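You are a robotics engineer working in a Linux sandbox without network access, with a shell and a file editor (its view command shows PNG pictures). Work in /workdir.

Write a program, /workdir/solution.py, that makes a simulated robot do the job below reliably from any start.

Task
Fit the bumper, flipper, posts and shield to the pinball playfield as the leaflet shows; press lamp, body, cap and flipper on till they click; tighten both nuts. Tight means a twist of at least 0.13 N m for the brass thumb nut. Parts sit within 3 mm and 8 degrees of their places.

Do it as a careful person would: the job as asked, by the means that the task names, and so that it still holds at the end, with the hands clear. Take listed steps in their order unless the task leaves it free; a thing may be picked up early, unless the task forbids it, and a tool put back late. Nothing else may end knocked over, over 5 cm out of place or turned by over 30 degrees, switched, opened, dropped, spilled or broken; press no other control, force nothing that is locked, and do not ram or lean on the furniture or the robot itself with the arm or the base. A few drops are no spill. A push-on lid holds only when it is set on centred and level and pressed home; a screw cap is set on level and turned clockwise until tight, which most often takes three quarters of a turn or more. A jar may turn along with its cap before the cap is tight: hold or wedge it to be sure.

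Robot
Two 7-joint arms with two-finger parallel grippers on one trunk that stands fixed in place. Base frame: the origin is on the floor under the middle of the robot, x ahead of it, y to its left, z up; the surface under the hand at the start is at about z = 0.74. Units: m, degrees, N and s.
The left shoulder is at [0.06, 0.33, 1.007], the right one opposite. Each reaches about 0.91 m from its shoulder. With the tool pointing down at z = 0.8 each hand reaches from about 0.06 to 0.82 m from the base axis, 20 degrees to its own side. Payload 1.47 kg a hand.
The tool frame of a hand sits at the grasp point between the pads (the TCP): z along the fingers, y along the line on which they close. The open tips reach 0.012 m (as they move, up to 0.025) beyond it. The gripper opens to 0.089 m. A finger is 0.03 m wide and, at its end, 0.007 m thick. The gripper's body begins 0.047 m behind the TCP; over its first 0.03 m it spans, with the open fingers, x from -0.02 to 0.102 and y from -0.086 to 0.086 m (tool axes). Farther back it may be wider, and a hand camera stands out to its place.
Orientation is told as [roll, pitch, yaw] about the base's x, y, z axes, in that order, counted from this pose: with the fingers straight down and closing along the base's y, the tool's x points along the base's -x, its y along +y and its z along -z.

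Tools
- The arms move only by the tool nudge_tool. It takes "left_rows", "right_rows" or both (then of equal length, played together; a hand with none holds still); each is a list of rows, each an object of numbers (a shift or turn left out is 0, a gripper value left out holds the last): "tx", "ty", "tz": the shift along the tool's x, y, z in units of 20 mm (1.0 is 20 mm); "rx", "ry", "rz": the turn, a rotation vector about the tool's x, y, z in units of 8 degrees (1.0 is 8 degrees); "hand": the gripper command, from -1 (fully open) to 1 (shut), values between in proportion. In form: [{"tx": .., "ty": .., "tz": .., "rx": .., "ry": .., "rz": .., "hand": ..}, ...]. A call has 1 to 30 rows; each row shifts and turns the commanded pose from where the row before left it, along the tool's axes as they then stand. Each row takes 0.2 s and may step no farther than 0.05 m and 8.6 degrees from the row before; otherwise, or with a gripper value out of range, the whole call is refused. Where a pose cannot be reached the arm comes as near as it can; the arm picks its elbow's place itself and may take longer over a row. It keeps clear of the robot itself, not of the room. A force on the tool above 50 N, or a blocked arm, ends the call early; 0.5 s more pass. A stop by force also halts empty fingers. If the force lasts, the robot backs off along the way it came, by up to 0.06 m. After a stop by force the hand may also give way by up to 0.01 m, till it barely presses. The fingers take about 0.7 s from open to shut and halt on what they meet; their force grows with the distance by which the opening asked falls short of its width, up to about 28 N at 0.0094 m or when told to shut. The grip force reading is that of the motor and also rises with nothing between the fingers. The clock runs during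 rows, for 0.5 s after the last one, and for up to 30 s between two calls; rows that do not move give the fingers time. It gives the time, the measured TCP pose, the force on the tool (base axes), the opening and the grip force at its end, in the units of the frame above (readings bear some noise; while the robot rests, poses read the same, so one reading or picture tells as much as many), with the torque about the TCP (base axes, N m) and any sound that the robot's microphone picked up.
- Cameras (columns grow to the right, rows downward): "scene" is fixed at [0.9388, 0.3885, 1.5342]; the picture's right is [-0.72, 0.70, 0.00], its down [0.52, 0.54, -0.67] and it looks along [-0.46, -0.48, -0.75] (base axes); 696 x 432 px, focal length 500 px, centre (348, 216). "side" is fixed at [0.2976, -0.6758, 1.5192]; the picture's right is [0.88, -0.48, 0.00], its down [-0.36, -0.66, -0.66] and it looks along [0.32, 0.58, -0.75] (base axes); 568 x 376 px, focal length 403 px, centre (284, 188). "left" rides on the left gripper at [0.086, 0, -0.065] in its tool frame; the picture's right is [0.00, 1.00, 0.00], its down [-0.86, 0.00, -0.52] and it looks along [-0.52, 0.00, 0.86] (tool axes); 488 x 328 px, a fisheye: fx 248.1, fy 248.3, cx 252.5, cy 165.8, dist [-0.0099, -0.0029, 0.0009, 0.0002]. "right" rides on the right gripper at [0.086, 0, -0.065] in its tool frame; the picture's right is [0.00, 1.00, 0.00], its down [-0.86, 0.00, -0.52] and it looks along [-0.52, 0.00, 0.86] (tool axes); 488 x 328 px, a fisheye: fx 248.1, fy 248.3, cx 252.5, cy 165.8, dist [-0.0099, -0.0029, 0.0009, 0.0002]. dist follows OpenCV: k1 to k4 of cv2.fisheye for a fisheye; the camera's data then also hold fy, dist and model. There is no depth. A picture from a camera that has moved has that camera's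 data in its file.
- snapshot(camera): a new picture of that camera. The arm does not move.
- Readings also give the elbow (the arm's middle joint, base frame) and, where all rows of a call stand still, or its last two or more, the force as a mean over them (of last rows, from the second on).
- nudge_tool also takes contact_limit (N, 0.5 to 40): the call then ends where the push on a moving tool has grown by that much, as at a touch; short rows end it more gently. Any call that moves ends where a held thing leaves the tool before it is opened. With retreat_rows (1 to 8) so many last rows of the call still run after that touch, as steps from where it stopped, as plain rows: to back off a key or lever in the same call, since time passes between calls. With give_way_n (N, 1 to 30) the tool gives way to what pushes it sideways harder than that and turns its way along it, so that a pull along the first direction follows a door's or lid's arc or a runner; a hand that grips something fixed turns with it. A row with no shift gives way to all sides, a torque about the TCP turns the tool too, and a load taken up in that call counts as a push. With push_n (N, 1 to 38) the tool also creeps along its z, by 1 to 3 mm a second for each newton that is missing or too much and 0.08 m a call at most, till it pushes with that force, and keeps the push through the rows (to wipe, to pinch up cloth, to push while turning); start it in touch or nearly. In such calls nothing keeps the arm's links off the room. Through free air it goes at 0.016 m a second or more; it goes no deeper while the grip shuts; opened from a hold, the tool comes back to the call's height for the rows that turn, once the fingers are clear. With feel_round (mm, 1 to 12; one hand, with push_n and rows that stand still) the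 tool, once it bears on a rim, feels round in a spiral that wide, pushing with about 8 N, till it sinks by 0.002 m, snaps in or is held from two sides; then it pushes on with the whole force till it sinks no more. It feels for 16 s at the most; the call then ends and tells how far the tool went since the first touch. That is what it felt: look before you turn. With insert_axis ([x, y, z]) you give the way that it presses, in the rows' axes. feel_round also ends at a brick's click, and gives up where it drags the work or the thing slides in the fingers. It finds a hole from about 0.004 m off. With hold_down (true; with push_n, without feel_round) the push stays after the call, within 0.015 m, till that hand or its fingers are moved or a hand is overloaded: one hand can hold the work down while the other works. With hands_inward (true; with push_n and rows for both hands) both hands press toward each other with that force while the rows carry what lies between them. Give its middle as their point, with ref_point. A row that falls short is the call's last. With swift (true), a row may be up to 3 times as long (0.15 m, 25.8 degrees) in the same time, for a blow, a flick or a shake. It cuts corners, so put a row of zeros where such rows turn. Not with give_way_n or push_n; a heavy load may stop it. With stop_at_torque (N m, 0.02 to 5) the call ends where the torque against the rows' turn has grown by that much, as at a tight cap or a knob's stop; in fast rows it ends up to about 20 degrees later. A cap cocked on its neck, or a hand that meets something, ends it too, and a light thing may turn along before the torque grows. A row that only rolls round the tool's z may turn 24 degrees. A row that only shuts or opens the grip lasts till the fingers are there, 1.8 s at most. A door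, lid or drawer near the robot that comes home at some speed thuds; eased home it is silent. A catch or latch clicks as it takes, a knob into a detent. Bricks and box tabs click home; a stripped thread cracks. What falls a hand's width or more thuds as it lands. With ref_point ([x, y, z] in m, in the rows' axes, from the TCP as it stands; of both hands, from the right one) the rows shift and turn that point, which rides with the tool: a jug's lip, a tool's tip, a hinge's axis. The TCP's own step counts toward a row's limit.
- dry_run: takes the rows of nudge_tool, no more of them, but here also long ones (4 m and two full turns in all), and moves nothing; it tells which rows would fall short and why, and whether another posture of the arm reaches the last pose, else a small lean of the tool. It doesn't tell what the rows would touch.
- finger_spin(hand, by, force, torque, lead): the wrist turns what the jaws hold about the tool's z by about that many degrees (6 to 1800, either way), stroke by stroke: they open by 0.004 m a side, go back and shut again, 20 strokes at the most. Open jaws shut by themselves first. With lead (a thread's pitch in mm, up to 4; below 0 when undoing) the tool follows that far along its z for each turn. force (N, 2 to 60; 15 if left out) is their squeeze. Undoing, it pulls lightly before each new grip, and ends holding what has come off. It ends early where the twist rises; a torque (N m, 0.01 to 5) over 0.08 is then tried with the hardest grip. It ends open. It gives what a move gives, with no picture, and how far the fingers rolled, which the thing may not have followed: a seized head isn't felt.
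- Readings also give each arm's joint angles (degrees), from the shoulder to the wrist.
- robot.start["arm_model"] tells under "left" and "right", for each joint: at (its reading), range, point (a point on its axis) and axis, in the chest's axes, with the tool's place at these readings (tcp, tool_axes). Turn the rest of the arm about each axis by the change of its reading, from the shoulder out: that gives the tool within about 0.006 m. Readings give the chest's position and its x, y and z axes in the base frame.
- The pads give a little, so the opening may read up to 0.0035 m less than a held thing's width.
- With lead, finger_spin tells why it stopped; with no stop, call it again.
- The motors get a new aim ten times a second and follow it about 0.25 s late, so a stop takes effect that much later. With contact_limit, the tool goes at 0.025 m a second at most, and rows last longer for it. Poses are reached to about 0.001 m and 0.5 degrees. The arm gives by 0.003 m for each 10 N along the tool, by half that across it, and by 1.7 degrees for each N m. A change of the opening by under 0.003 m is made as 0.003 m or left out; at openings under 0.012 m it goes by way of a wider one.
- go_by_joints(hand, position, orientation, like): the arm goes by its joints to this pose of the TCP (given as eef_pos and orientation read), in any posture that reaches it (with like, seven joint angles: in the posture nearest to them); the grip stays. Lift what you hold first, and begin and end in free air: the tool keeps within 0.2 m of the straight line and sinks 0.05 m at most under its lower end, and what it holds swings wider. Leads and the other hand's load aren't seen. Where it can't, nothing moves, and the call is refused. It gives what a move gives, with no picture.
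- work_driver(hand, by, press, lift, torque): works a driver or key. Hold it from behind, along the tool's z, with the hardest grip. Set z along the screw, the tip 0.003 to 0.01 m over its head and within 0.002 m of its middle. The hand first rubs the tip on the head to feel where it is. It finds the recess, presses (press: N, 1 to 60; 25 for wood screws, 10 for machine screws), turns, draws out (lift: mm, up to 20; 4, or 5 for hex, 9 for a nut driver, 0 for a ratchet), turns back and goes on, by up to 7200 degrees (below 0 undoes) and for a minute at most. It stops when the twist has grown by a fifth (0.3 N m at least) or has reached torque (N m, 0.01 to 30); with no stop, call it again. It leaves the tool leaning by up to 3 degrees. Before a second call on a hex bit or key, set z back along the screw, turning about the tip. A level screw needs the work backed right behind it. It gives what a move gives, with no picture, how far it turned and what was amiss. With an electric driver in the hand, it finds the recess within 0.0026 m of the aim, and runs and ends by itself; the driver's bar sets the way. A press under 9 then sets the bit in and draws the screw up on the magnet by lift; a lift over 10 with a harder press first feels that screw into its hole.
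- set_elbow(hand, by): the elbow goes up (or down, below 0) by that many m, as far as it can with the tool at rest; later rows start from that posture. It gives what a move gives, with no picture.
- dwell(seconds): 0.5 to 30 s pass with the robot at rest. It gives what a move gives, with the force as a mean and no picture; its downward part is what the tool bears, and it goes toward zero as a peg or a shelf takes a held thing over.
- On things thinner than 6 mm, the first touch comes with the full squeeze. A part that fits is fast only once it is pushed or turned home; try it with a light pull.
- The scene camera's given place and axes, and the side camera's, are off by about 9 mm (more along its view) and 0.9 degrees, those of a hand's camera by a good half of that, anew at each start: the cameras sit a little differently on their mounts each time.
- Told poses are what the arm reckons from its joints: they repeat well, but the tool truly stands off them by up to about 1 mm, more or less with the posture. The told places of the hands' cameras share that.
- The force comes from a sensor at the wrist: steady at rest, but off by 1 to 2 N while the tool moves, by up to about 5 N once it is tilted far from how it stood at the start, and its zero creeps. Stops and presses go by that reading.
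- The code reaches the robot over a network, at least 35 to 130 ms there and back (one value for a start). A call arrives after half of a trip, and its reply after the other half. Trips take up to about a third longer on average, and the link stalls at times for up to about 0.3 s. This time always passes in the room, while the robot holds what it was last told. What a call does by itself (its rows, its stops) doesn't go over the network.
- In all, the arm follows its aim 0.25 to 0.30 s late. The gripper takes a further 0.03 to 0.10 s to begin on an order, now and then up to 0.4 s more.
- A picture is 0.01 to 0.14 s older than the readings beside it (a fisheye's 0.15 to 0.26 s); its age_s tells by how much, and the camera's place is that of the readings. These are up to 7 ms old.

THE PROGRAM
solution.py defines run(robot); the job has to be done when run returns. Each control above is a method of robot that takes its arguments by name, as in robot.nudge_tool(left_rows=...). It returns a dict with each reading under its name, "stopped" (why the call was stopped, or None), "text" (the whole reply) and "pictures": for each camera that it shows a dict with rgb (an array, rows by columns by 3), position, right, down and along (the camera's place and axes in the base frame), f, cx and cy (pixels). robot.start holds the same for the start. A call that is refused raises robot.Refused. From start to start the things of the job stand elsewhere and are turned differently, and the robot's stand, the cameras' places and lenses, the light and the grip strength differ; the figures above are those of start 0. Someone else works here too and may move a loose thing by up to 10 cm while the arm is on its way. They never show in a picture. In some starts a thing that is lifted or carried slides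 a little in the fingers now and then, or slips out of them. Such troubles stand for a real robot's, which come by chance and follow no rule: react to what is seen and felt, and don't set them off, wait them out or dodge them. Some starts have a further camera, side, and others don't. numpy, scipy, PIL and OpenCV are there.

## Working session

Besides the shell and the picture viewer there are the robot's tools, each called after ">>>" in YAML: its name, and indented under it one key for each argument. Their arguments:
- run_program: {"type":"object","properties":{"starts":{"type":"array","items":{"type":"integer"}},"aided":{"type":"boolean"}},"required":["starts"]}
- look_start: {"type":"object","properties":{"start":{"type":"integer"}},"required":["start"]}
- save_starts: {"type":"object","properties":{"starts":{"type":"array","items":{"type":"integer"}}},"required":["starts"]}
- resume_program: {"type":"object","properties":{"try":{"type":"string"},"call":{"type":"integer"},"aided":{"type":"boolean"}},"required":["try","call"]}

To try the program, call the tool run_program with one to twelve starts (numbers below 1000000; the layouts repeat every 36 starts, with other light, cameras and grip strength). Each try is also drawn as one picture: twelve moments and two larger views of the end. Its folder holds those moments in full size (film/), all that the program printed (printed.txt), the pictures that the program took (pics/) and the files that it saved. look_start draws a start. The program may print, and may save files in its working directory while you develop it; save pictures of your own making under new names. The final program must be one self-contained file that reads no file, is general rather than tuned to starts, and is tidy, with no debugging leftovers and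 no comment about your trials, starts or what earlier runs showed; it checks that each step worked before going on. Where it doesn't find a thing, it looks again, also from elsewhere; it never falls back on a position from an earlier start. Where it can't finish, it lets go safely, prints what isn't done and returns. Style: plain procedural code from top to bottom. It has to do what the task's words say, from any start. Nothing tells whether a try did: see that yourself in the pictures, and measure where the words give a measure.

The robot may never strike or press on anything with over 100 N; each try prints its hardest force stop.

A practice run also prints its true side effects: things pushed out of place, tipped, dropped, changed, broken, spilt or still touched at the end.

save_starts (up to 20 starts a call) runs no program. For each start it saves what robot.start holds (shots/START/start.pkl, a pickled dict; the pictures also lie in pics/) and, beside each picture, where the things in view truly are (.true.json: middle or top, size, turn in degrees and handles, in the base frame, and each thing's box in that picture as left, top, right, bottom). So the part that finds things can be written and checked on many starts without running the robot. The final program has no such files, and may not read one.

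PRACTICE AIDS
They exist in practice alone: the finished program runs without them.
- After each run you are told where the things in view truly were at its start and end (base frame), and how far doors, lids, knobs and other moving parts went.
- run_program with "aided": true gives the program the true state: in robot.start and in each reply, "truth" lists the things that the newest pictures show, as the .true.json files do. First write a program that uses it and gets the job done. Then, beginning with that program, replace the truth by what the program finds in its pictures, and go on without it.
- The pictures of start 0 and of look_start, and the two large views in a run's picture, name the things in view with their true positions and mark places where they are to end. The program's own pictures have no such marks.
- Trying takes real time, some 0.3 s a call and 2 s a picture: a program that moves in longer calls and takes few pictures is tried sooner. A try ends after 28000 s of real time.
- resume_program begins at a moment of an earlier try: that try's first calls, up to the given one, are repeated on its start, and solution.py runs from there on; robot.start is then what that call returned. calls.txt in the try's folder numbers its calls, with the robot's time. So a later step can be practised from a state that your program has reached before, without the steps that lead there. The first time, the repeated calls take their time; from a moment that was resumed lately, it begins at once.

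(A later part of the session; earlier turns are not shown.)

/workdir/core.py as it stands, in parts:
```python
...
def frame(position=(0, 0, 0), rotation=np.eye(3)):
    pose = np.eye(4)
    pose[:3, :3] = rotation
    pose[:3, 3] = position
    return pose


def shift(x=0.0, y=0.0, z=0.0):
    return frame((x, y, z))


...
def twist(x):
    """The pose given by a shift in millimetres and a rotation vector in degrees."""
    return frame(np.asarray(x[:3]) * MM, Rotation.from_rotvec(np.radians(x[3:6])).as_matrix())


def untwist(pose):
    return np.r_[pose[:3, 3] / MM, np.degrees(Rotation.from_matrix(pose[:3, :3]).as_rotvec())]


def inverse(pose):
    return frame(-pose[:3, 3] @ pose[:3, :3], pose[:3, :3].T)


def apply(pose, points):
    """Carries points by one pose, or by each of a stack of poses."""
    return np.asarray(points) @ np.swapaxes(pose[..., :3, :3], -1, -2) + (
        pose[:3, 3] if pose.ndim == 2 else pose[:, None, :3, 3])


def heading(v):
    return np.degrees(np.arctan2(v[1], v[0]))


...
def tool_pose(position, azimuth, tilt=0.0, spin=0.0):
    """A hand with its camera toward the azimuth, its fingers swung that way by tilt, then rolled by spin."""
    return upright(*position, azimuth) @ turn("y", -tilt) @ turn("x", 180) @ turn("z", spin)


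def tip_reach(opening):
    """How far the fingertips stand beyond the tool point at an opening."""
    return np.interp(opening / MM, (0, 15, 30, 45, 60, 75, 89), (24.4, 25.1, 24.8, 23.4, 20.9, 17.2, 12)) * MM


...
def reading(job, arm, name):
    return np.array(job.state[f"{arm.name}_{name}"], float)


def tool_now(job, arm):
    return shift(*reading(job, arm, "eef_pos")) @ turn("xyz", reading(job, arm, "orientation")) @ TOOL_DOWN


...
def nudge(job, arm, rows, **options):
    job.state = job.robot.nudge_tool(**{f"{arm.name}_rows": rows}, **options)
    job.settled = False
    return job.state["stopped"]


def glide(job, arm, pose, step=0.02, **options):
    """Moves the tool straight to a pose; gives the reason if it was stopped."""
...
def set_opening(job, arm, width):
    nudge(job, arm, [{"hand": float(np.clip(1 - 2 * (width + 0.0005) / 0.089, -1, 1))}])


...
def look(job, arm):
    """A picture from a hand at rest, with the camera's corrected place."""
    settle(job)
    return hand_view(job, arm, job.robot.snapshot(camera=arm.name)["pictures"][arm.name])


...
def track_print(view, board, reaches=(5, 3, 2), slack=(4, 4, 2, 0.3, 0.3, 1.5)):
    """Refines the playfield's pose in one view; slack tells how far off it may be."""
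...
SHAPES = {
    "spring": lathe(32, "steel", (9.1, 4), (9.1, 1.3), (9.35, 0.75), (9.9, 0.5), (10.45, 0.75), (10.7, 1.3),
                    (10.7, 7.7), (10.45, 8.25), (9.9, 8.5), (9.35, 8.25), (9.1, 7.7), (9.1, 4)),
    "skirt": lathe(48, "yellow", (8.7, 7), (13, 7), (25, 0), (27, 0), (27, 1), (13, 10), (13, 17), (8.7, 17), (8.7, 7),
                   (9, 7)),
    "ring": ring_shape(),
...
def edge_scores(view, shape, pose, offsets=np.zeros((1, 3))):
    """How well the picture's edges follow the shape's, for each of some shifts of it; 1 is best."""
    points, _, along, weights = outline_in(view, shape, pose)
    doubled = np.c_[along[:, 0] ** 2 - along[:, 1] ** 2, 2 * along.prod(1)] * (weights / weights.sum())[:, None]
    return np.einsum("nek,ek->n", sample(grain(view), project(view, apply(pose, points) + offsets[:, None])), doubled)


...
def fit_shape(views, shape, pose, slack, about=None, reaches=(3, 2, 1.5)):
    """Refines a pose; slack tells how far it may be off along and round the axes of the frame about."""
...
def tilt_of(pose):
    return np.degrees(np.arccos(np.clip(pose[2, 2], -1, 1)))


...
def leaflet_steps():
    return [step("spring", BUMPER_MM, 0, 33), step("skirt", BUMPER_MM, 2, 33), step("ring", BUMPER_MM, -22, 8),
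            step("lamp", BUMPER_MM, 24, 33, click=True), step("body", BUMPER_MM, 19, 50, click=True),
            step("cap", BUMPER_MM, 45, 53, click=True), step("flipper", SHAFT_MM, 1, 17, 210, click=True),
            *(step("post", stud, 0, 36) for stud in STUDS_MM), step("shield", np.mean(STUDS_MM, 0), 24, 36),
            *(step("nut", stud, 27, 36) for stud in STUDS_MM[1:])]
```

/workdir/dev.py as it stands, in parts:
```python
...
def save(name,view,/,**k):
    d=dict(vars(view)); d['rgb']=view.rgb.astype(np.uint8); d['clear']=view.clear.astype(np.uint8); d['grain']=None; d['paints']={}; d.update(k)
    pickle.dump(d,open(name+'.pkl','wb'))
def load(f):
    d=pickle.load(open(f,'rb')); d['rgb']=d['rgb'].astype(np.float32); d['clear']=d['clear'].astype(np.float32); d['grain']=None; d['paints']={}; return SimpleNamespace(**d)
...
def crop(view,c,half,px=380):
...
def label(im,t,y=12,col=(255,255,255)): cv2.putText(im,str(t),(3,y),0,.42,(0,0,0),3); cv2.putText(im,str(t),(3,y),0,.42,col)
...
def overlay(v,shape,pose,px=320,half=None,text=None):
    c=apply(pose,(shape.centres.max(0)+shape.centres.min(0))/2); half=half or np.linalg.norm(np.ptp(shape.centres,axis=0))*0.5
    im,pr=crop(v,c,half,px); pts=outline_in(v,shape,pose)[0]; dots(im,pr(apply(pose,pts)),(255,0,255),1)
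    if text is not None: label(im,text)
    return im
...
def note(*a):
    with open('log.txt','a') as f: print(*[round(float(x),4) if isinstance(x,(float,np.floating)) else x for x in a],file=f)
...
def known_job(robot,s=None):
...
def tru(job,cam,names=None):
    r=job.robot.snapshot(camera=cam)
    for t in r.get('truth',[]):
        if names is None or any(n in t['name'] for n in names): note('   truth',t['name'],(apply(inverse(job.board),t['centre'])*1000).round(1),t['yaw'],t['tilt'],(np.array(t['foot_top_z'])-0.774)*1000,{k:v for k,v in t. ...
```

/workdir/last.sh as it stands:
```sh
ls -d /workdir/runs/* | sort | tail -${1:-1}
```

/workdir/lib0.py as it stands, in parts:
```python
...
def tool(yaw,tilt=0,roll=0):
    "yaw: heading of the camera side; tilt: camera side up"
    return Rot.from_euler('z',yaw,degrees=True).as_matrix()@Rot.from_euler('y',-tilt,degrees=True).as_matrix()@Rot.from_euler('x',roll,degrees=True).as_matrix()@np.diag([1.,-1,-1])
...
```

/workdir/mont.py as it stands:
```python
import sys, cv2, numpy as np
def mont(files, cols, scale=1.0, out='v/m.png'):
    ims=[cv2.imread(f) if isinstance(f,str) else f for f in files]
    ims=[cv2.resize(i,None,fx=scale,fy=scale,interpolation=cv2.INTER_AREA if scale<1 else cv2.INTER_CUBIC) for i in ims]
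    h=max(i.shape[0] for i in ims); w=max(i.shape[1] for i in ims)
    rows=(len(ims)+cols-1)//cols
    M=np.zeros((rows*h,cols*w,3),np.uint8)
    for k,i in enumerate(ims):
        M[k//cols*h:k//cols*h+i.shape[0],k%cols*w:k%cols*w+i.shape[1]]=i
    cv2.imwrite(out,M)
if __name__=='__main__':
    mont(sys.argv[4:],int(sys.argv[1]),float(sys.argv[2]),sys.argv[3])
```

```bash
cd /workdir; cat $(sh last.sh)/log.txt
```

```text
spring right 3.4547
   resight 0.6624 [-0.589 -0.047 -0.003]
   down [-114.2 -179.8  -31.6] F [0.1 0.  0.1] op 0.036 0.0  {'clock': 14.2, "right joints allow a turn about the tool's z of": [210.0, -210.0]}
   grip [-114.3 -179.9  -32. ] F [0.1 0.1 0.3] op 0.0216 27.7  {'clock': 15.3, "right joints allow a turn about the tool's z of": [210.0, -210.0]}
   board 352 0.9724 [-0.045 -0.248  0.114 -0.091  0.083 -0.174]
   inhand 0.4841 [ 0.1   -0.002  0.173 -0.265  2.635  0.022]
   hover [-71.6  20.   37.1] F [-0.2  0.   0.1] op 0.0216 27.9  {'clock': 22.7, "right joints allow a turn about the tool's z of": [180.0, -190.0]}
   touch [-72.   19.7  -0.6] F [-0.3 -0.5  0.4] op 0.0216 27.8 stop {'clock': 27.6, "right joints allow a turn about the tool's z of": [190.0, -200.0], 'stopped in row 22 (right hand)': "the force on the tool changed by as much as was asked; the commanded pose now lies on the row's line, as far along as the tool got"}
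clock: 27.6
left_eef_pos: [0.2699, 0.5604, 1.0902]
left_orientation: [0.2, 0.1, -135.1]
left_force: [0.0, -0.1, -0.2]
left_ft_torque: [-0.02, 0.0, 0.01]
left_opening: 0.0889
left_finger_force: 0.0
left_joint angles: [-48.6, -32.2, 0.6, 126.1, 0.5, 86.0, -3.2]
left_elbow: [-0.013, 0.2461, 1.2829]
right_eef_pos: [0.6502, -0.0134, 0.801]
right_orientation: [-0.4, -2.4, -157.0]
right_force: [-0.3, -0.5, 0.4]
right_ft_torque: [0.06, -0.02, -0.01]
right_opening: 0.0216
right_finger_force: 27.8
right_joint angles: [28.0, 52.8, 0.0, 65.1, 0.7, 64.5, 4.7]
right_elbow: [0.2942, -0.2049, 1.1421]
right joints allow a turn about the tool's z of: [190.0, -200.0]
chest position: [0.0001, -0.0, 1.007]
chest axes: [[1.0, 0.0, 0.0], [0.0, 1.0, 0.0], [0.0, 0.0, 1.0]]
stopped in row 22 (right hand): the force on the tool changed by as much as was asked; the commanded pose now lies on the row's line, as far along as the tool got
   truth skirt spring [-71.7  19.8   3.8] 47.0 0 [0. 9.] {}
   real 29.7761 clock 33.6
skirt left 2.3562
   resight 0.8662 [ 0.193 -0.227  0.012]
   down [-347.8 -153.3  -23.2] F [ 0.2  0.  -0.1] op 0.0403 0.0  {'clock': 45.2, "left joints allow a turn about the tool's z of": [220.0, -220.0]}
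   grip [-347.8 -153.4  -23.7] F [ 0.1  0.  -0.1] op 0.0 21.3  {'clock': 46.4, "left joints allow a turn about the tool's z of": [220.0, -220.0]}
   board 443 0.9366 [0.288 0.513 0.111 0.021 0.045 0.063]
   inhand -0.1223 [-0.123 -0.37   0.04   0.49  -0.624  0.007]
   hover [-72.1  19.8  37.1] F [ 0.2  0.1 -0.1] op 0.0 21.1  {'clock': 54.2, "left joints allow a turn about the tool's z of": [200.0, -180.0]}
   touch [-71.9  20.   22.5] F [-0.2  0.3  0.8] op 0.0 20.5 stop {'clock': 56.9, "left joints allow a turn about the tool's z of": [200.0, -180.0], 'stopped in row 10 (left hand)': "the force on the tool changed by as much as was asked; the commanded pose now lies on the row's line, as far along as the tool got"}
   truth yellow bumper skirt [-408.5 -194.5  -27.5] 149.0 0 [-34. -17.] {}
   real 24.6839 clock 62.9
ring right 6.9045
   resight 0.6322 [-0.678 -0.938  0.443]
   down [-195.6   -3.8   -9.2] F [ 0.7 -0.3 -0.1] op 0.0886 0.1  {'clock': 77.0, "right joints allow a turn about the tool's z of": [330.0, -80.0]}
   grip [-196.    -0.8  -13.4] F [ 0.8 -0.1 -0.4] op 0.0742 27.8  {'clock': 78.7, "right joints allow a turn about the tool's z of": [330.0, -80.0]}
   board 369 0.8367 [-0.284 -0.448  0.052 -0.005 -0.022 -0.017]
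   inhand 0.4185 [-0.047 -0.034  0.091 -0.545  0.897  1.141]
   hover [-72.3  20.6  12.1] F [ 0.2  0.  -0.5] op 0.0742 27.8  {'clock': 90.6, "right joints allow a turn about the tool's z of": [160.0, -250.0]}
   touch [-72.4  20.5   0.8] F [ 0.3 -0.1  0.3] op 0.0742 27.7 stop {'clock': 92.9, "right joints allow a turn about the tool's z of": [160.0, -250.0], 'stopped in row 9 (right hand)': "the force on the tool changed by as much as was asked; the commanded pose now lies on the row's line, as far along as the tool got"}
   truth kicker ring [-68.9  21.2  15.6] 79.0 10 [-12.  45.] {}
   real 35.4781 clock 98.6
lamp no plan
body no plan
cap left 1.3082
   resight 0.8788 [ 0.193 -0.272  0.084]
   down [ -12.4 -138.5  -25.1] F [-0.1  0.2 -0.1] op 0.0698 0.0  {'clock': 115.0, "left joints allow a turn about the tool's z of": [220.0, -200.0]}
   grip [ -12.5 -138.5  -27.8] F [ 0.1  0.1 -0.2] op 0.0562 27.8  {'clock': 116.7, "left joints allow a turn about the tool's z of": [220.0, -200.0]}
   board 392 0.7582 [ 0.226  0.47  -0.164  0.018  0.015  0.022]
   inhand 0.8414 [-0.109 -0.064 -0.039  0.274 -0.087 -0.053]
   hover [-72.1  19.6  56.7] F [ 0.1 -0.1 -0.3] op 0.0562 27.3  {'clock': 123.9, "left joints allow a turn about the tool's z of": [200.0, -180.0]}
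   touch [-71.2  20.7  42. ] F [0.1 0.  0. ] op 0.0562 27.7 stop {'clock': 126.6, "left joints allow a turn about the tool's z of": [200.0, -180.0], 'stopped in row 11 (left hand)': "the force on the tool changed by as much as was asked; the commanded pose now lies on the row's line, as far along as the tool got"}
   push10 [-71.1  22.1  41.8] F [-0.7  0.  10. ] op 0.0562 28.0  {'clock': 129.9, "left joints allow a turn about the tool's z of": [200.0, -180.0]}
   push20 [-70.2  25.5  40.5] F [ 0.4 -0.5 19. ] op 0.0562 27.9  {'clock': 132.1, "left joints allow a turn about the tool's z of": [200.0, -180.0]}
   push30 [-69.5  28.8  37.2] F [ 0.6 -1.1 28.8] op 0.0565 28.1  {'clock': 134.3, "left joints allow a turn about the tool's z of": [200.0, -180.0]}
   truth red bumper cap [-66.2  27.3  44.8] 22.0 21 [25. 65.] {}
   real 34.9727 clock 139.2
flipper right 1.7698
   resight 0.8721 [-0.523 -0.512  0.036]
   down [ 234.2 -139.8  -27.5] F [-0.1 -0.1  0.1] op 0.0392 0.0  {'clock': 151.6, "right joints allow a turn about the tool's z of": [200.0, -160.0]}
   grip [ 234.3 -139.8  -28.5] F [-0.1 -0.1  0.1] op 0.0241 28.3  {'clock': 152.7, "right joints allow a turn about the tool's z of": [200.0, -160.0]}
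   board 273 0.8452 [ 0.003 -0.509 -0.057 -0.037 -0.114  0.006]
   inhand 0.7159 [-0.574 -0.01  -0.115 -0.388  4.699  2.038]
   hover [ 87.6 -33.5  20.8] F [ 0.3 -0.1 -0.3] op 0.0241 28.4  {'clock': 161.5, "right joints allow a turn about the tool's z of": [130.0, -290.0]}
   touch [ 87.7 -33.8   2.7] F [-0.2 -0.1  0.5] op 0.0241 27.7 stop {'clock': 164.3, "right joints allow a turn about the tool's z of": [130.0, -290.0], 'stopped in row 11 (right hand)': "the force on the tool changed by as much as was asked; the commanded pose now lies on the row's line, as far along as the tool got"}
   push10 [ 87.6 -33.8   2.5] F [-5.7 -1.2  9.9] op 0.0241 28.1  {'clock': 167.6, "right joints allow a turn about the tool's z of": [130.0, -290.0]}
   push20 [ 87.4 -33.6   2.3] F [-11.4  -3.   20.9] op 0.0241 27.8  {'clock': 169.8, "right joints allow a turn about the tool's z of": [130.0, -290.0]}
   push30 [ 87.7 -33.6  -2.8] F [-15.8  -4.9  31. ] op 0.0241 28.1  {'clock': 172.0, "right joints allow a turn about the tool's z of": [130.0, -290.0]}
   truth flipper bat [ 66.  -45.9  13.2] -98.0 3 [ 0. 26.] {}
   real 38.5221 clock 177.6
post right 1.9454
   resight 0.7603 [ 0.048 -0.13   0.019]
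   down [ 139.5 -153.4  -26.6] F [ 0.  -0.2 -0.2] op 0.032 0.0  {'clock': 186.9, "right joints allow a turn about the tool's z of": [180.0, -220.0]}
   grip [ 139.6 -153.4  -26.9] F [-0.1 -0.2  0.1] op 0.0148 27.9  {'clock': 187.9, "right joints allow a turn about the tool's z of": [180.0, -220.0]}
   board 363 0.8085 [ 0.202  0.35   0.077 -0.138  0.028  0.037]
   inhand 0.37 [ 0.471  0.116 -0.066  0.011  0.629 -0.007]
   hover [58.3 58.2 40.5] F [0.1 0.3 0.3] op 0.0144 27.8  {'clock': 195.6, "right joints allow a turn about the tool's z of": [200.0, -190.0]}
   touch [58.1 58.4  0.4] F [0.4 0.6 0.4] op 0.0144 27.8 stop {'clock': 200.7, "right joints allow a turn about the tool's z of": [200.0, -190.0], 'stopped in row 23 (right hand)': "the force on the tool changed by as much as was asked; the commanded pose now lies on the row's line, as far along as the tool got"}
   truth green star post [58.7 57.7 12.2] -144.0 0 [ 0. 24.] {}
   truth green star post [317.9  62.  -21.3] 50.0 0 [-34. -10.] {}
   truth green star post [209.  -93.2 -21.8] -151.0 0 [-34. -10.] {}
   real 28.9266 clock 206.7
post right 1.902
   resight 0.7547 [-0.15  -0.422  0.019]
   down [208.7 -93.5 -26.7] F [0.1 0.  0.1] op 0.0313 0.1  {'clock': 215.4, "right joints allow a turn about the tool's z of": [210.0, -220.0]}
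   grip [208.7 -93.5 -27. ] F [0.2 0.1 0.1] op 0.0148 27.3  {'clock': 216.6, "right joints allow a turn about the tool's z of": [210.0, -220.0]}
   board 398 0.8057 [-0.091 -0.313 -0.189 -0.015 -0.091  0.042]
   inhand 0.4196 [ 0.277 -0.105 -0.213 -0.221 -0.148  0.014]
   hover [102.3  18.6  40. ] F [-0.1  0.2  0. ] op 0.0148 28.2  {'clock': 223.8, "right joints allow a turn about the tool's z of": [200.0, -210.0]}
   touch [101.8  18.9   0.3] F [0.1 0.  0.4] op 0.0148 27.6 stop {'clock': 228.9, "right joints allow a turn about the tool's z of": [200.0, -210.0], 'stopped in row 23 (right hand)': "the force on the tool changed by as much as was asked; the commanded pose now lies on the row's line, as far along as the tool got"}
   truth green star post [58.9 58.  12.3] -144.0 0 [ 0. 24.] {}
   truth green star post [318.   62.1 -21.6] 50.0 0 [-34. -10.] {}
   truth green star post [103.1  17.9  12.2] -145.0 0 [ 0. 24.] {}
   real 22.8682 clock 235.0
post right 1.8471
   resight 0.7292 [ 0.145 -0.466  0.015]
   down [317.9  63.  -26.5] F [0.3 0.  0.1] op 0.0317 0.1  {'clock': 243.0, "right joints allow a turn about the tool's z of": [200.0, -210.0]}
   grip [317.9  63.  -26.9] F [0.2 0.  0.1] op 0.0148 27.9  {'clock': 244.0, "right joints allow a turn about the tool's z of": [200.0, -210.0]}
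   board 384 0.824 [ 0.044 -0.221 -0.202  0.043  0.038 -0.05 ]
   inhand 0.4331 [ 0.07   0.084 -0.304 -0.188  0.307  0.004]
   hover [107.7  62.   39.4] F [0.  0.3 0.1] op 0.0148 27.8  {'clock': 250.9, "right joints allow a turn about the tool's z of": [190.0, -200.0]}
   touch [107.9  62.3   0.9] F [0.4 0.1 0.8] op 0.0148 28.0 stop {'clock': 256.0, "right joints allow a turn about the tool's z of": [190.0, -210.0], 'stopped in row 23 (right hand)': "the force on the tool changed by as much as was asked; the commanded pose now lies on the row's line, as far along as the tool got"}
   truth green star post [58.9 57.3 12.5] -144.0 0 [ 0. 24.] {}
   truth green star post [107.8  61.3  12.6] 70.0 0 [ 0. 24.] {}
   truth green star post [103.1  17.2  12.5] -145.0 0 [ 0. 24.] {}
   real 23.7465 clock 261.9
shield right 2.9667
   resight 0.7721 [-0.313 -0.274  0.   ]
   down [217.9  20.5 -15.6] F [0.1 0.  0.3] op 0.0828 0.1  {'clock': 272.6, "right joints allow a turn about the tool's z of": [200.0, -220.0]}
   grip [217.6  20.3 -19.2] F [0.  0.  0.2] op 0.0684 27.4  {'clock': 274.1, "right joints allow a turn about the tool's z of": [200.0, -220.0]}
   board 235 0.6104 [ 0.203  0.104  0.2    0.012  0.118 -0.159]
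   inhand 0.7501 [-0.772 -0.023  0.019  0.865 -0.389 -0.099]
   hover [89.4 45.9 39.9] F [-0.1 -0.1  0.1] op 0.0684 27.1  {'clock': 281.1, "right joints allow a turn about the tool's z of": [170.0, -230.0]}
   touch [89.1 46.6 24.1] F [ 0.1 -0.2  0.6] op 0.0684 27.7 stop {'clock': 283.9, "right joints allow a turn about the tool's z of": [170.0, -230.0], 'stopped in row 11 (right hand)': "the force on the tool changed by as much as was asked; the commanded pose now lies on the row's line, as far along as the tool got"}
   truth orange slingshot shield [82.2 40.6 25.5] -99.0 0 [24. 27.] {}
   real 28.1856 clock 289.9
nut right 1.8442
   resight 0.7744 [-0.053 -0.181  0.014]
   down [199.2 132.2 -28.6] F [ 0.2 -0.1  0.3] op 0.0338 0.0  {'clock': 299.6, "right joints allow a turn about the tool's z of": [250.0, -140.0]}
   grip [199.2 132.3 -29. ] F [0.1 0.  0.5] op 0.0191 27.9  {'clock': 300.6, "right joints allow a turn about the tool's z of": [250.0, -140.0]}
   board 321 0.7102 [-0.082 -0.387 -0.399 -0.136 -0.143  0.136]
   inhand 0.5621 [-0.624  0.207  0.271  0.079  0.222  0.009]
   hover [101.4  18.4  39.8] F [0. 0. 0.] op 0.0191 28.2  {'clock': 307.9, "right joints allow a turn about the tool's z of": [210.0, -200.0]}
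   touch [102.2  18.1  32.2] F [ 0.  -0.1  0.3] op 0.0191 27.2 stop {'clock': 309.7, "right joints allow a turn about the tool's z of": [210.0, -200.0], 'stopped in row 6 (right hand)': "the force on the tool changed by as much as was asked; the commanded pose now lies on the row's line, as far along as the tool got"}
clock: 370.0
left_eef_pos: [0.2705, 0.56, 1.0899]
left_orientation: [0.1, -0.2, -135.1]
left_force: [-0.1, 0.0, -0.4]
left_mean force: [-0.06, -0.06, -0.39]
left_ft_torque: [-0.01, -0.02, 0.0]
left_opening: 0.0695
left_finger_force: 0.1
left_joint angles: [-48.5, -32.0, 0.6, 126.0, 0.5, 86.2, -3.1]
left_elbow: [-0.013, 0.2469, 1.2828]
right_eef_pos: [0.6212, -0.1872, 0.8337]
right_orientation: [0.
   spin [102.6  17.7  31.1] F [-0.1 -0.2 -0.1] op 0.0292 0.0  {'clock': 370.0, 'fingers rolled': 1080.0, 'strokes': 7}
   truth brass thumb nut [103.   17.4  36.7] -177.0 0 [29. 42.] {}
   truth brass thumb nut [382.  -51.9 -27.4] -28.0 0 [-34. -21.] {}
clock: 437.3
left_eef_pos: [0.2705, 0.56, 1.0899]
left_orientation: [0.1, -0.2, -135.1]
left_force: [0.3, -0.2, -0.4]
left_mean force: [0.22, -0.09, -0.36]
left_ft_torque: [0.01, 0.03, 0.01]
left_opening: 0.0695
left_finger_force: 0.0
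left_joint angles: [-48.4, -32.0, 0.6, 126.0, 0.4, 86.2, -3.1]
left_elbow: [-0.013, 0.2469, 1.2828]
right_eef_pos: [0.6211, -0.1862, 0.8312]
right_orientation: [0.2,
   spin [101.6  18.   28.6] F [ 0.2 -0.2  0.3] op 0.0292 0.1  {'clock': 437.3, 'fingers rolled': 1080.0, 'strokes': 7}
   truth brass thumb nut [102.   17.3  33.7] -177.0 0 [27. 40.] {}
   truth brass thumb nut [382.  -51.9 -27.4] -28.0 0 [-34. -21.] {}
clock: 456.6
left_eef_pos: [0.2705, 0.56, 1.0899]
left_orientation: [0.1, -0.2, -135.1]
left_force: [0.2, -0.1, -0.3]
left_mean force: [0.27, -0.13, -0.3]
left_ft_torque: [0.0, 0.01, 0.02]
left_opening: 0.0695
left_finger_force: 0.1
left_joint angles: [-48.4, -32.0, 0.6, 126.0, 0.4, 86.2, -3.0]
left_elbow: [-0.013, 0.2469, 1.2828]
right_eef_pos: [0.6215, -0.1861, 0.8309]
right_orientation: [-0.3, 
   spin [102.1  17.8  28.3] F [-0.1 -0.3  0.4] op 0.0292 0.1 stop {'clock': 456.6, 'fingers rolled': 2.0, 'strokes': 2}
   truth brass thumb nut [102.   17.3  33.7] 170.0 0 [27. 40.] {}
   truth brass thumb nut [382.  -51.9 -27.4] -28.0 0 [-34. -21.] {}
   truth brass thumb nut [102.   17.3  33.7] 170.0 0 [27. 40.] {}
   truth brass thumb nut [382.  -51.9 -27.4] -28.0 0 [-34. -21.] {}
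   real 289.7726 clock 461.2
nut right 1.6834
   resight 0.694 [-0.151 -0.428  0.01 ]
   down [382.2 -51.2 -28.9] F [ 0.1 -0.3  0.2] op 0.0346 0.0  {'clock': 470.8, "right joints allow a turn about the tool's z of": [220.0, -220.0]}
   grip [382.2 -51.3 -29.5] F [ 0.  -0.4  0.2] op 0.0191 27.7  {'clock': 471.9, "right joints allow a turn about the tool's z of": [220.0, -220.0]}
   board 371 0.7978 [ 0.14  -0.396  0.121  0.107  0.007 -0.223]
   inhand 0.4235 [-0.187  0.294  0.009  0.216 -0.893  0.015]
   hover [107.4  61.8  40. ] F [ 0.1 -0.4  0.2] op 0.0191 28.0  {'clock': 480.6, "right joints allow a turn about the tool's z of": [190.0, -200.0]}
   touch [108.2  61.8  32.4] F [ 0.1 -0.4  0.7] op 0.0191 27.5 stop {'clock': 482.3, "right joints allow a turn about the tool's z of": [190.0, -210.0], 'stopped in row 5 (right hand)': "the force on the tool changed by as much as was asked; the commanded pose now lies on the row's line, as far along as the tool got"}
clock: 542.5
left_eef_pos: [0.2705, 0.56, 1.0899]
left_orientation: [0.1, -0.2, -135.1]
left_force: [0.3, -0.1, -0.2]
left_mean force: [0.29, -0.08, -0.2]
left_ft_torque: [0.02, 0.04, 0.01]
left_opening: 0.0695
left_finger_force: 0.1
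left_joint angles: [-48.3, -32.0, 0.5, 126.0, 0.4, 86.2, -3.0]
left_elbow: [-0.013, 0.2469, 1.2828]
right_eef_pos: [0.6629, -0.1987, 0.8321]
right_orientation: [-0.9,
   spin [108.   62.3  29.9] F [ 0.  -0.4  0.3] op 0.0292 0.1  {'clock': 542.5, 'fingers rolled': 1070.0, 'strokes': 7}
   truth brass thumb nut [101.8  18.1  33.6] 170.0 0 [27. 40.] {}
   truth brass thumb nut [108.4  61.6  36.6] -2.0 0 [29. 42.] {}
clock: 610.1
left_eef_pos: [0.2705, 0.56, 1.0899]
left_orientation: [0.1, -0.2, -135.1]
left_force: [0.3, 0.0, -0.4]
left_mean force: [0.37, 0.01, -0.37]
left_ft_torque: [-0.02, 0.04, 0.01]
left_opening: 0.0695
left_finger_force: 0.0
left_joint angles: [-48.3, -32.0, 0.4, 126.0, 0.4, 86.2, -3.0]
left_elbow: [-0.013, 0.2469, 1.2828]
right_eef_pos: [0.6623, -0.1999, 0.8294]
right_orientation: [-0.6,
   spin [109.2  61.7  27.2] F [ 0.  -0.1  0.2] op 0.0292 0.1  {'clock': 610.1, 'fingers rolled': 1080.0, 'strokes': 7}
   truth brass thumb nut [102.8  18.3  33.6] 170.0 0 [27. 40.] {}
   truth brass thumb nut [109.4  61.7  33.7] -3.0 0 [27. 40.] {}
clock: 629.3
left_eef_pos: [0.2705, 0.56, 1.0899]
left_orientation: [0.1, -0.2, -135.1]
left_force: [0.3, -0.1, -0.3]
left_mean force: [0.31, -0.11, -0.3]
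left_ft_torque: [0.01, 0.03, 0.01]
left_opening: 0.0695
left_finger_force: 0.1
left_joint angles: [-48.2, -32.0, 0.4, 126.0, 0.4, 86.2, -3.0]
left_elbow: [-0.013, 0.2469, 1.2828]
right_eef_pos: [0.6626, -0.1998, 0.8295]
right_orientation: [0.5, 
   spin [109.8  61.4  27.3] F [-0.1  0.  -0.1] op 0.0292 0.0 stop {'clock': 629.3, 'fingers rolled': 1.0, 'strokes': 2}
   truth brass thumb nut [102.8  18.3  33.6] 170.0 0 [27. 40.] {}
   truth brass thumb nut [109.4  61.7  33.7] -15.0 0 [27. 40.] {}
   truth brass thumb nut [102.8  18.3  33.6] 170.0 0 [27. 40.] {}
   truth brass thumb nut [109.4  61.7  33.7] -15.0 0 [27. 40.] {}
   real 313.6735 clock 634.2
```

```bash
cd /workdir && cat > vw.py <<'E'
from dev import *
# vw.py run patterns...
d=sys.argv[1] if '/' in sys.argv[1] else sorted(glob.glob(f'runs/{sys.argv[1]}'))[-1]
ims=[]
for pat in sys.argv[2:]:
    for f in sorted(glob.glob(f'{d}/{pat}.pkl')):
        v=load(f)
        if os.environ.get('RAW') or not hasattr(v,'part'):
            im=v.rgb.astype(np.uint8)[...,::-1].copy(); label(im,os.path.basename(f)[:-4]); ims.append(im)
        else: ims.append(overlay(v,SHAPES[v.name],v.part,int(os.environ.get('PX',320)),half=float(os.environ.get('HALF',0)) or None,text=os.path.basename(f)[:-4]))
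mont(ims,int(os.environ.get('COLS',4)))
E
python3 vw.py 011_start0 '0[0256]_hov' '0[0256]_low' '07_hov' '1[01]_hov' 02_post
```

```text
(no output)
```

View /workdir/v/m.png

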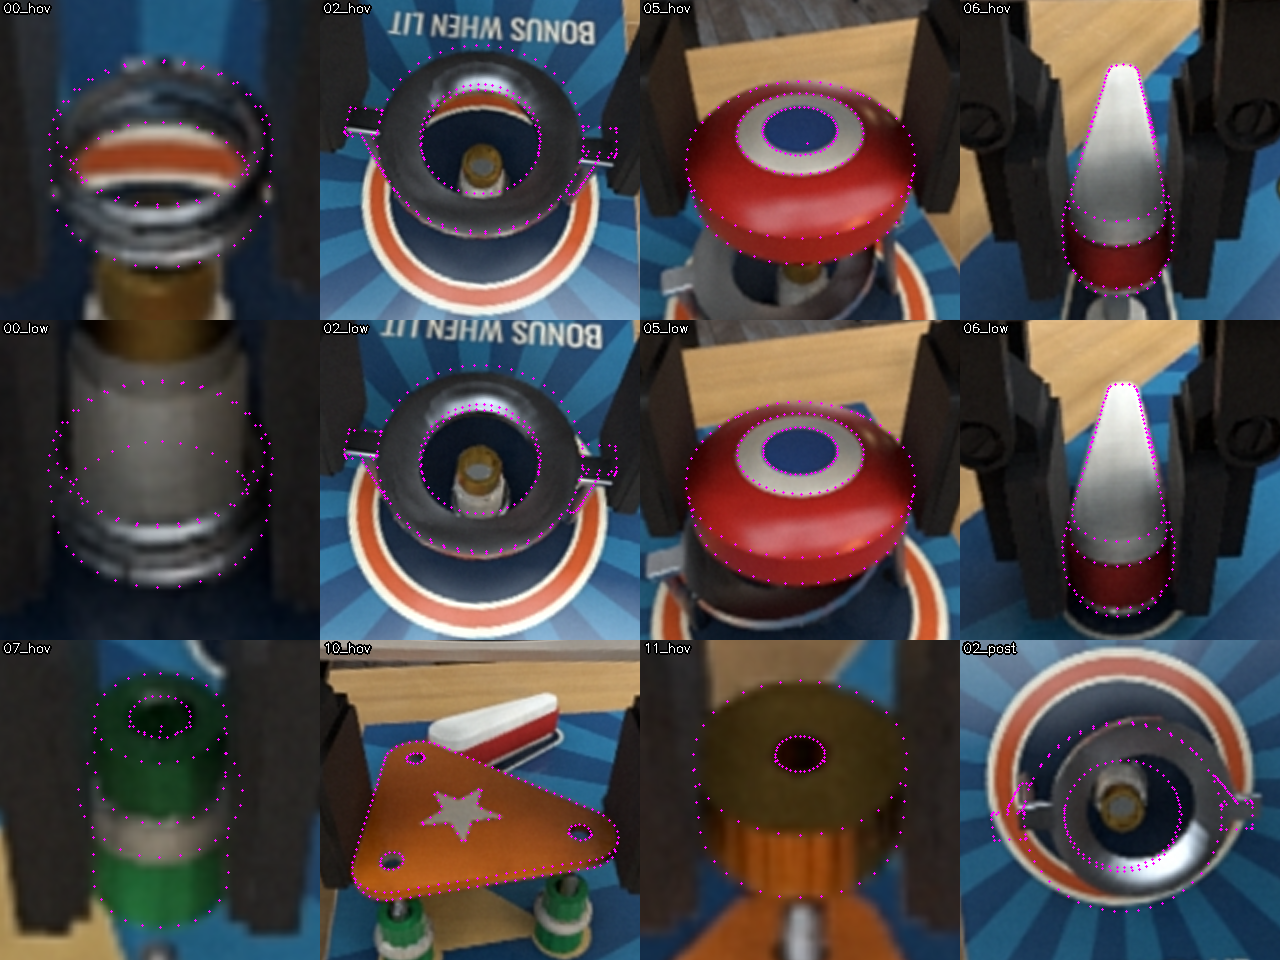

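```bash
cd /workdir && cat > t26.py <<'E'
from dev import *
d='runs/011_start0/'
ims=[]
v=load(d+'02_pre.pkl'); ims.append(overlay(v,SHAPES['ring'],v.part,400)); print('pre ring x axis',v.part[:3,0],heading(v.part[:,0]),tilt_of(v.part),'tool y',v.tool[:3,1],heading(v.tool[:,1]))
v=load(d+'02_hov.pkl')
about=v.part@shift(z=0.0425)
c=[about@twist((0,0,0,a,b,g))@shift(z=-0.0425) for a in (-8,-4,0,4,8) for b in (-6,-3,0,3,6) for g in (-6,-3,0,3,6)]
c=sorted(c,key=lambda p:-edge_scores(v,SHAPES['ring'],p)[0])[:5]
r=[fit_shape([v],SHAPES['ring'],p,(1,2,2,5,4,4),p@shift(z=0.0425)) for p in c]
for sc,p in r: print(sc,untwist(inverse(about)@p@shift(z=0.0425)))
ims.append(overlay(v,SHAPES['ring'],max(r,key=lambda x:x[0])[1],400))
ims.append(crop(v,about[:3,3],0.05,400)[0])
for n in ('06_pre','06_post','10_hov'):
    w=load(d+n+'.pkl'); b=load(d+'06_hov.pkl').board
    p0=w.part if n=='06_pre' else b@leaflet_steps()[6].seat@shift(z=0.002)
    if n!='06_pre': b=track_print(w,b).pose; p0=b@leaflet_steps()[6].seat@shift(z=0.002)
    sc,p=fit_shape([w],SHAPES['flipper'],p0,(0.3,0.3,3,5,5,5),p0); print(n,sc,untwist(inverse(p0)@p)); ims.append(overlay(w,SHAPES['flipper'],p,400))
mont(ims,3)
E
python3 t26.py; grep -n "" runs/011_start0/calls.txt | sed -n '40,62p;95,112p' | tr '\n' ';'
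```

```text
pre ring x axis [-0.066 -0.994  0.088] -93.8222519493323 55.391932348519106 tool y [ 0.054  0.999 -0.   ] 86.9
0.5969201438199577 [-0.183 -0.182 -0.692 -4.981  0.406 -4.161]
0.5752065559925696 [ 0.048 -0.222 -0.725 -4.706  1.922 -1.601]
0.6117005095418508 [-0.263 -0.189 -1.257 -3.371  0.167 -3.251]
0.5984004874309912 [-0.066 -0.143 -1.003 -4.256  1.339 -3.338]
0.5928104871381485 [-0.252 -0.147 -0.889 -4.513  0.032 -2.612]
06_pre 0.8968417493663944 [-0.198  0.049  0.373  0.359  0.127  0.015]
06_post 0.8254746661875435 [-0.248 -0.23   0.463 -0.792  2.752 -0.159]
10_hov 0.684594985473427 [-0.242  0.197  0.098  0.502  2.412 -0.075]
40:40 56.9 s nudge_tool;41:41 57.9 s dwell;42:42 58.0 s snapshot;43:43 59.2 s nudge_tool;44:44 60.5 s nudge_tool;45:45 61.6 s dwell;46:46 61.7 s snapshot;47:47 61.7 s snapshot;48:48 62.9 s nudge_tool;49:49 65.9 s nudge_tool;50:50 68.3 s go_by_joints;51:51 71.2 s go_by_joints;52:52 73.0 s nudge_tool;53:53 74.1 s dwell;54:54 74.1 s snapshot;55:55 75.0 s nudge_tool;56:56 77.0 s nudge_tool;57:57 78.7 s nudge_tool;58:58 80.8 s nudge_tool;59:59 85.2 s go_by_joints;60:60 87.0 s go_by_joints;61:61 88.6 s nudge_tool;62:62 89.6 s dwell;95:95 135.8 s nudge_tool;96:96 137.0 s nudge_tool;97:97 138.1 s dwell;98:98 138.1 s snapshot;99:99 138.2 s snapshot;100:100 139.2 s nudge_tool;101:101 140.7 s nudge_tool;102:102 143.8 s go_by_joints;103:103 145.8 s go_by_joints;104:104 147.6 s nudge_tool;105:105 148.7 s dwell;106:106 148.7 s snapshot;107:107 149.6 s nudge_tool;108:108 151.6 s nudge_tool;109:109 152.7 s nudge_tool;110:110 154.9 s nudge_tool;111:111 157.7 s go_by_joints;112:112 159.3 s nudge_tool;
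```

View /workdir/v/m.png

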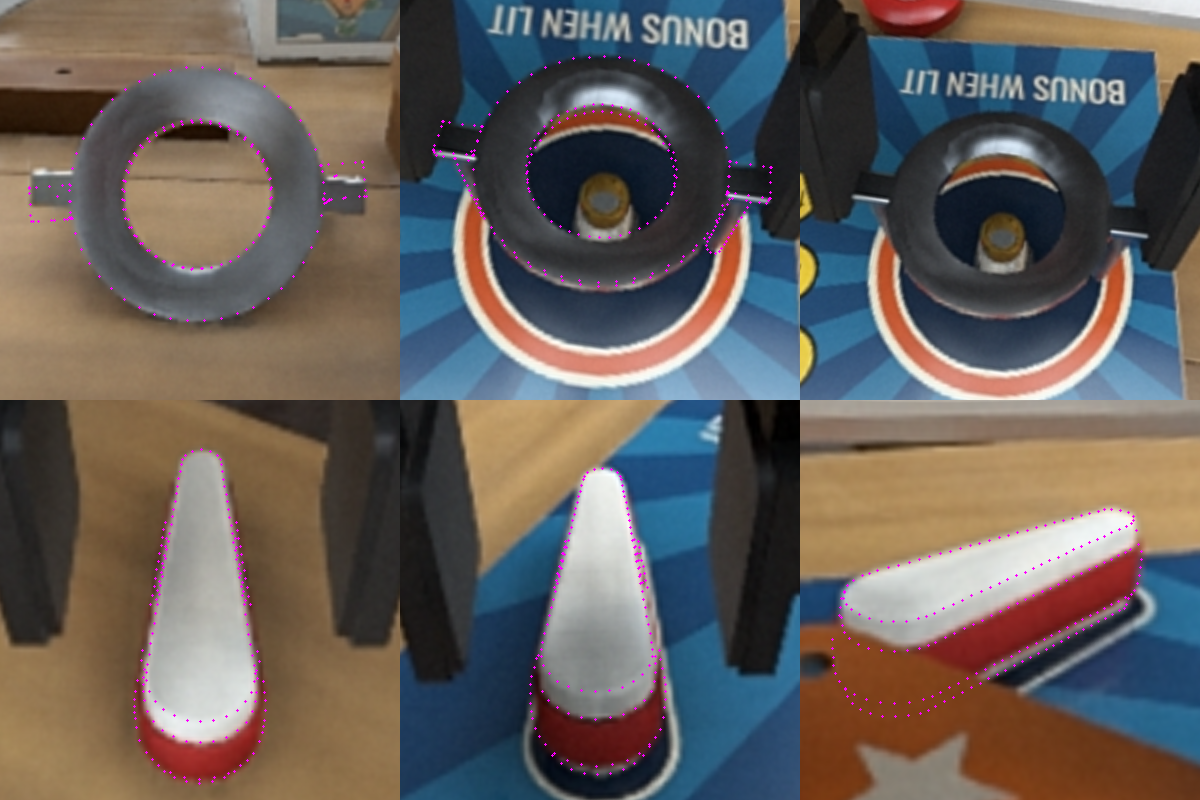

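```bash
cd /workdir && cat > t27.py <<'E'
from dev import *
d='runs/011_start0/'
v=load(d+'06_hov.pkl')
about=v.tool@frame(apply(inverse(v.tool)@v.part,(0,0,0.01)))
p0=about@inverse(twist((-0.574,0,-0.115,-0.388,4.699,0)))@inverse(about)@v.part
for sl in (0.01,1,3,10):
    sc,p=fit_shape([v],SHAPES['flipper'],p0,(1.5,0.7,0.4,0.7,sl,1),about); print(sl,sc,untwist(inverse(about)@p@inverse(p0)@about))
E
python3 t27.py; sed -n '113,130p' runs/011_start0/calls.txt | tr '\n' ';'
cat >> dev.py <<'E'
def st(job,arm,tag):
    s=job.state; p=arm.held
    z=untwist(inverse(job.board)@tool_now(job,arm)@p.in_hand)[:3] if p is not None else apply(inverse(job.board),apply(tool_now(job,arm),(0,0,tip_reach(reading(job,arm,'opening')))))*1000
    note('  ',tag,z.round(1),'F',reading(job,arm,'force'),'T',reading(job,arm,'ft_torque'),'op',reading(job,arm,'opening'),[l[:130] if 'force on the tool changed' not in l else 'touch' for l in s['text'].split('\n') if not l.startswith(('left','right','chest','clock'))])
builtins.st=st
E
cp solution.py exp1.py
cat > solution.py <<'E'
import sys
sys.path.insert(0,'/workdir')
from dev import *
def run(robot):
    job=known_job(robot,0); arm=job.arms['right']
    set_opening(job,arm,0)
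    v=look(job,arm); job.board=track_print(v,job.board,(8,5,3,2),(4,4,0.5,0.2,0.2,1.5)).pose
    top=apply(job.board,(0.088,-0.034,0.0245))
    p=tool_pose(top,heading(arm.aim[:,0]))@shift(z=-tip_reach(0))
    for opts,fs in (({},(10,)),({'give_way_n':1},(10,15,20,25,30,38))):
        glide(job,arm,shift(z=0.03)@p); glide(job,arm,shift(z=0.006)@p); st(job,arm,'over')
        glide(job,arm,shift(z=-0.008)@p,step=0.002,contact_limit=3); st(job,arm,'touch')
        for f in fs:
            try: nudge(job,arm,[{}]*10,push_n=f,**opts)
            except robot.Refused as e: note('refused',e); opts={}; continue
            st(job,arm,f'push{f} {opts}')
        arm.aim=tool_now(job,arm)
        nudge(job,arm,[{'tz':-0.5}]); st(job,arm,'up10'); arm.aim=tool_now(job,arm)
    glide(job,arm,shift(z=0.05)@p); save('post',look(job,arm)); tru(job,'right',['flipper'])
E
```

```text
0.01 0.5970922832157585 [-0.873  0.039  0.462  0.232  0.     1.113]
1 0.6661566959986327 [-0.823  0.017  0.367  0.046  2.294  0.485]
3 0.7187521550592152 [-0.535 -0.001 -0.185 -0.125  4.671  0.204]
10 0.7161118509147489 [-0.515 -0.003 -0.205 -0.134  4.707  0.191]
113 160.4 s dwell;114 160.4 s snapshot;115 161.5 s nudge_tool;116 164.3 s nudge_tool;117 165.4 s dwell;118 165.4 s snapshot;119 167.6 s nudge_tool;120 169.8 s nudge_tool;121 172.0 s nudge_tool;122 173.9 s nudge_tool;123 175.0 s nudge_tool;124 176.1 s dwell;125 176.2 s snapshot;126 176.2 s snapshot;127 177.6 s nudge_tool;128 178.9 s nudge_tool;129 181.2 s go_by_joints;130 183.0 s nudge_tool;
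```

>>> resume_program:
  try: "011_start0"
  call: 125
  aided: true

```text
start 0: the program ran to its end; ended at 208 s after 22 calls; force stops 0; side effects: none; picture: runs/012_start0/film.png
truly, at the start (base frame, m): pinball playfield piece middle [0.619, -0.082, 0.775], turned -98.0 degrees; skirt spring middle [0.458, 0.057, 0.744], turned 70.0 degrees; yellow bumper skirt middle [0.518, 0.284, 0.748], turned 152.0 degrees; kicker ring middle [0.656, 0.109, 0.753], turned -97.0 degrees; green star post middle [0.446, -0.198, 0.752], turned -137.0 degrees; green star post middle [0.635, -0.406, 0.752], turned 50.0 degrees; green star post middle [0.497, -0.276, 0.752], turned -151.0 degrees; orange slingshot shield middle [0.592, -0.301, 0.759], turned -91.0 degrees; orange bumper lamp middle [0.59, 0.273, 0.746], turned -146.0 degrees; white bumper body middle [0.511, 0.175, 0.755], turned 91.0 degrees; red bumper cap middle [0.483, -0.049, 0.75], turned 17.0 degrees; flipper bat middle [0.424, -0.303, 0.751], turned -8.0 degrees; brass thumb nut middle [0.721, -0.299, 0.746], turned -143.0 degrees; brass thumb nut middle [0.512, -0.453, 0.746], turned -28.0 degrees; round oak rest middle [0.598, -0.308, 0.749], turned -91.0 degrees
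truly, at the end (base frame, m): pinball playfield piece middle [0.614, -0.085, 0.775], turned -100.0 degrees; skirt spring middle [0.646, -0.017, 0.778], turned 45.0 degrees; yellow bumper skirt middle [0.486, 0.35, 0.748], turned 149.0 degrees; kicker ring middle [0.646, -0.021, 0.79], turned 77.0 degrees; green star post middle [0.446, -0.198, 0.752], turned -137.0 degrees; green star post middle [0.635, -0.406, 0.752], turned 50.0 degrees; green star post middle [0.497, -0.276, 0.752], turned -151.0 degrees; orange slingshot shield middle [0.592, -0.301, 0.759], turned -91.0 degrees; orange bumper lamp middle [0.59, 0.273, 0.746], turned -146.0 degrees; white bumper body middle [0.511, 0.175, 0.755], turned 91.0 degrees; red bumper cap middle [0.646, -0.022, 0.82], turned 24.0 degrees; flipper bat middle [0.558, -0.142, 0.787], turned -101.0 degrees; brass thumb nut middle [0.721, -0.299, 0.746], turned -143.0 degrees; brass thumb nut middle [0.512, -0.453, 0.746], turned -28.0 degrees; round oak rest middle [0.598, -0.308, 0.749], turned -91.0 degrees; pinball leaflet middle [0.888, -0.144, 0.873], turned -94.0 degrees
```

```bash
cd /workdir; cat $(sh last.sh)/log.txt
```

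```text
   over [ 88.5 -34.1  30. ] F [0. 0. 0.] T [ 0.01  0.   -0.01] op 0.0 []
   touch [ 88.5 -33.9  24.4] F [-0.1 -0.2  0.3] T [ 0.   -0.01 -0.01] op 0.0 ['touch']
   push10 {} [ 88.4 -33.5  24.2] F [-4.3 -2.5 10.6] T [-0.06  0.11  0.  ] op 0.0 []
   up10 [ 88.4 -33.9  28.6] F [-0.1  0.  -0.2] T [ 0.   -0.01 -0.01] op 0.0 []
   over [ 87.5 -33.8  30.7] F [ 0.3 -0.1 -0.1] T [ 0.02  0.04 -0.01] op 0.0 []
   touch [ 87.8 -33.8  24.5] F [-0.1  0.1  0.3] T [-0.03  0.   -0.01] op 0.0 ['touch']
   push10 {'give_way_n': 1} [ 87.8 -33.3  24.3] F [-0.4  0.2  9.6] T [0.01 0.07 0.  ] op 0.0 []
   push15 {'give_way_n': 1} [ 87.8 -33.2  24.3] F [-0.8 -0.4 15.4] T [-0.01  0.07 -0.01] op 0.0 []
   push20 {'give_way_n': 1} [ 87.8 -33.4  24.2] F [-0.4 -0.1 20.1] T [-0.02  0.08  0.  ] op 0.0 []
   push25 {'give_way_n': 1} [ 87.8 -33.4  24.1] F [ 0.  -0.2 25.5] T [0.   0.05 0.01] op 0.0 []
   push30 {'give_way_n': 1} [ 87.7 -33.6  23.2] F [ 0.5 -0.6 29.5] T [0.02 0.07 0.02] op 0.0 ['heard: snap']
   push38 {'give_way_n': 1} [ 87.7 -33.7  23.2] F [ 1.   0.1 37.4] T [0.03 0.11 0.01] op 0.0 []
   up10 [ 87.7 -33.7  23.2] F [11.1  3.5 18.8] T [ 0.11 -0.17  0.  ] op 0.0 []
   truth flipper bat [ 67.7 -51.9  13. ] -101.0 0 [ 2. 24.] {}
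```

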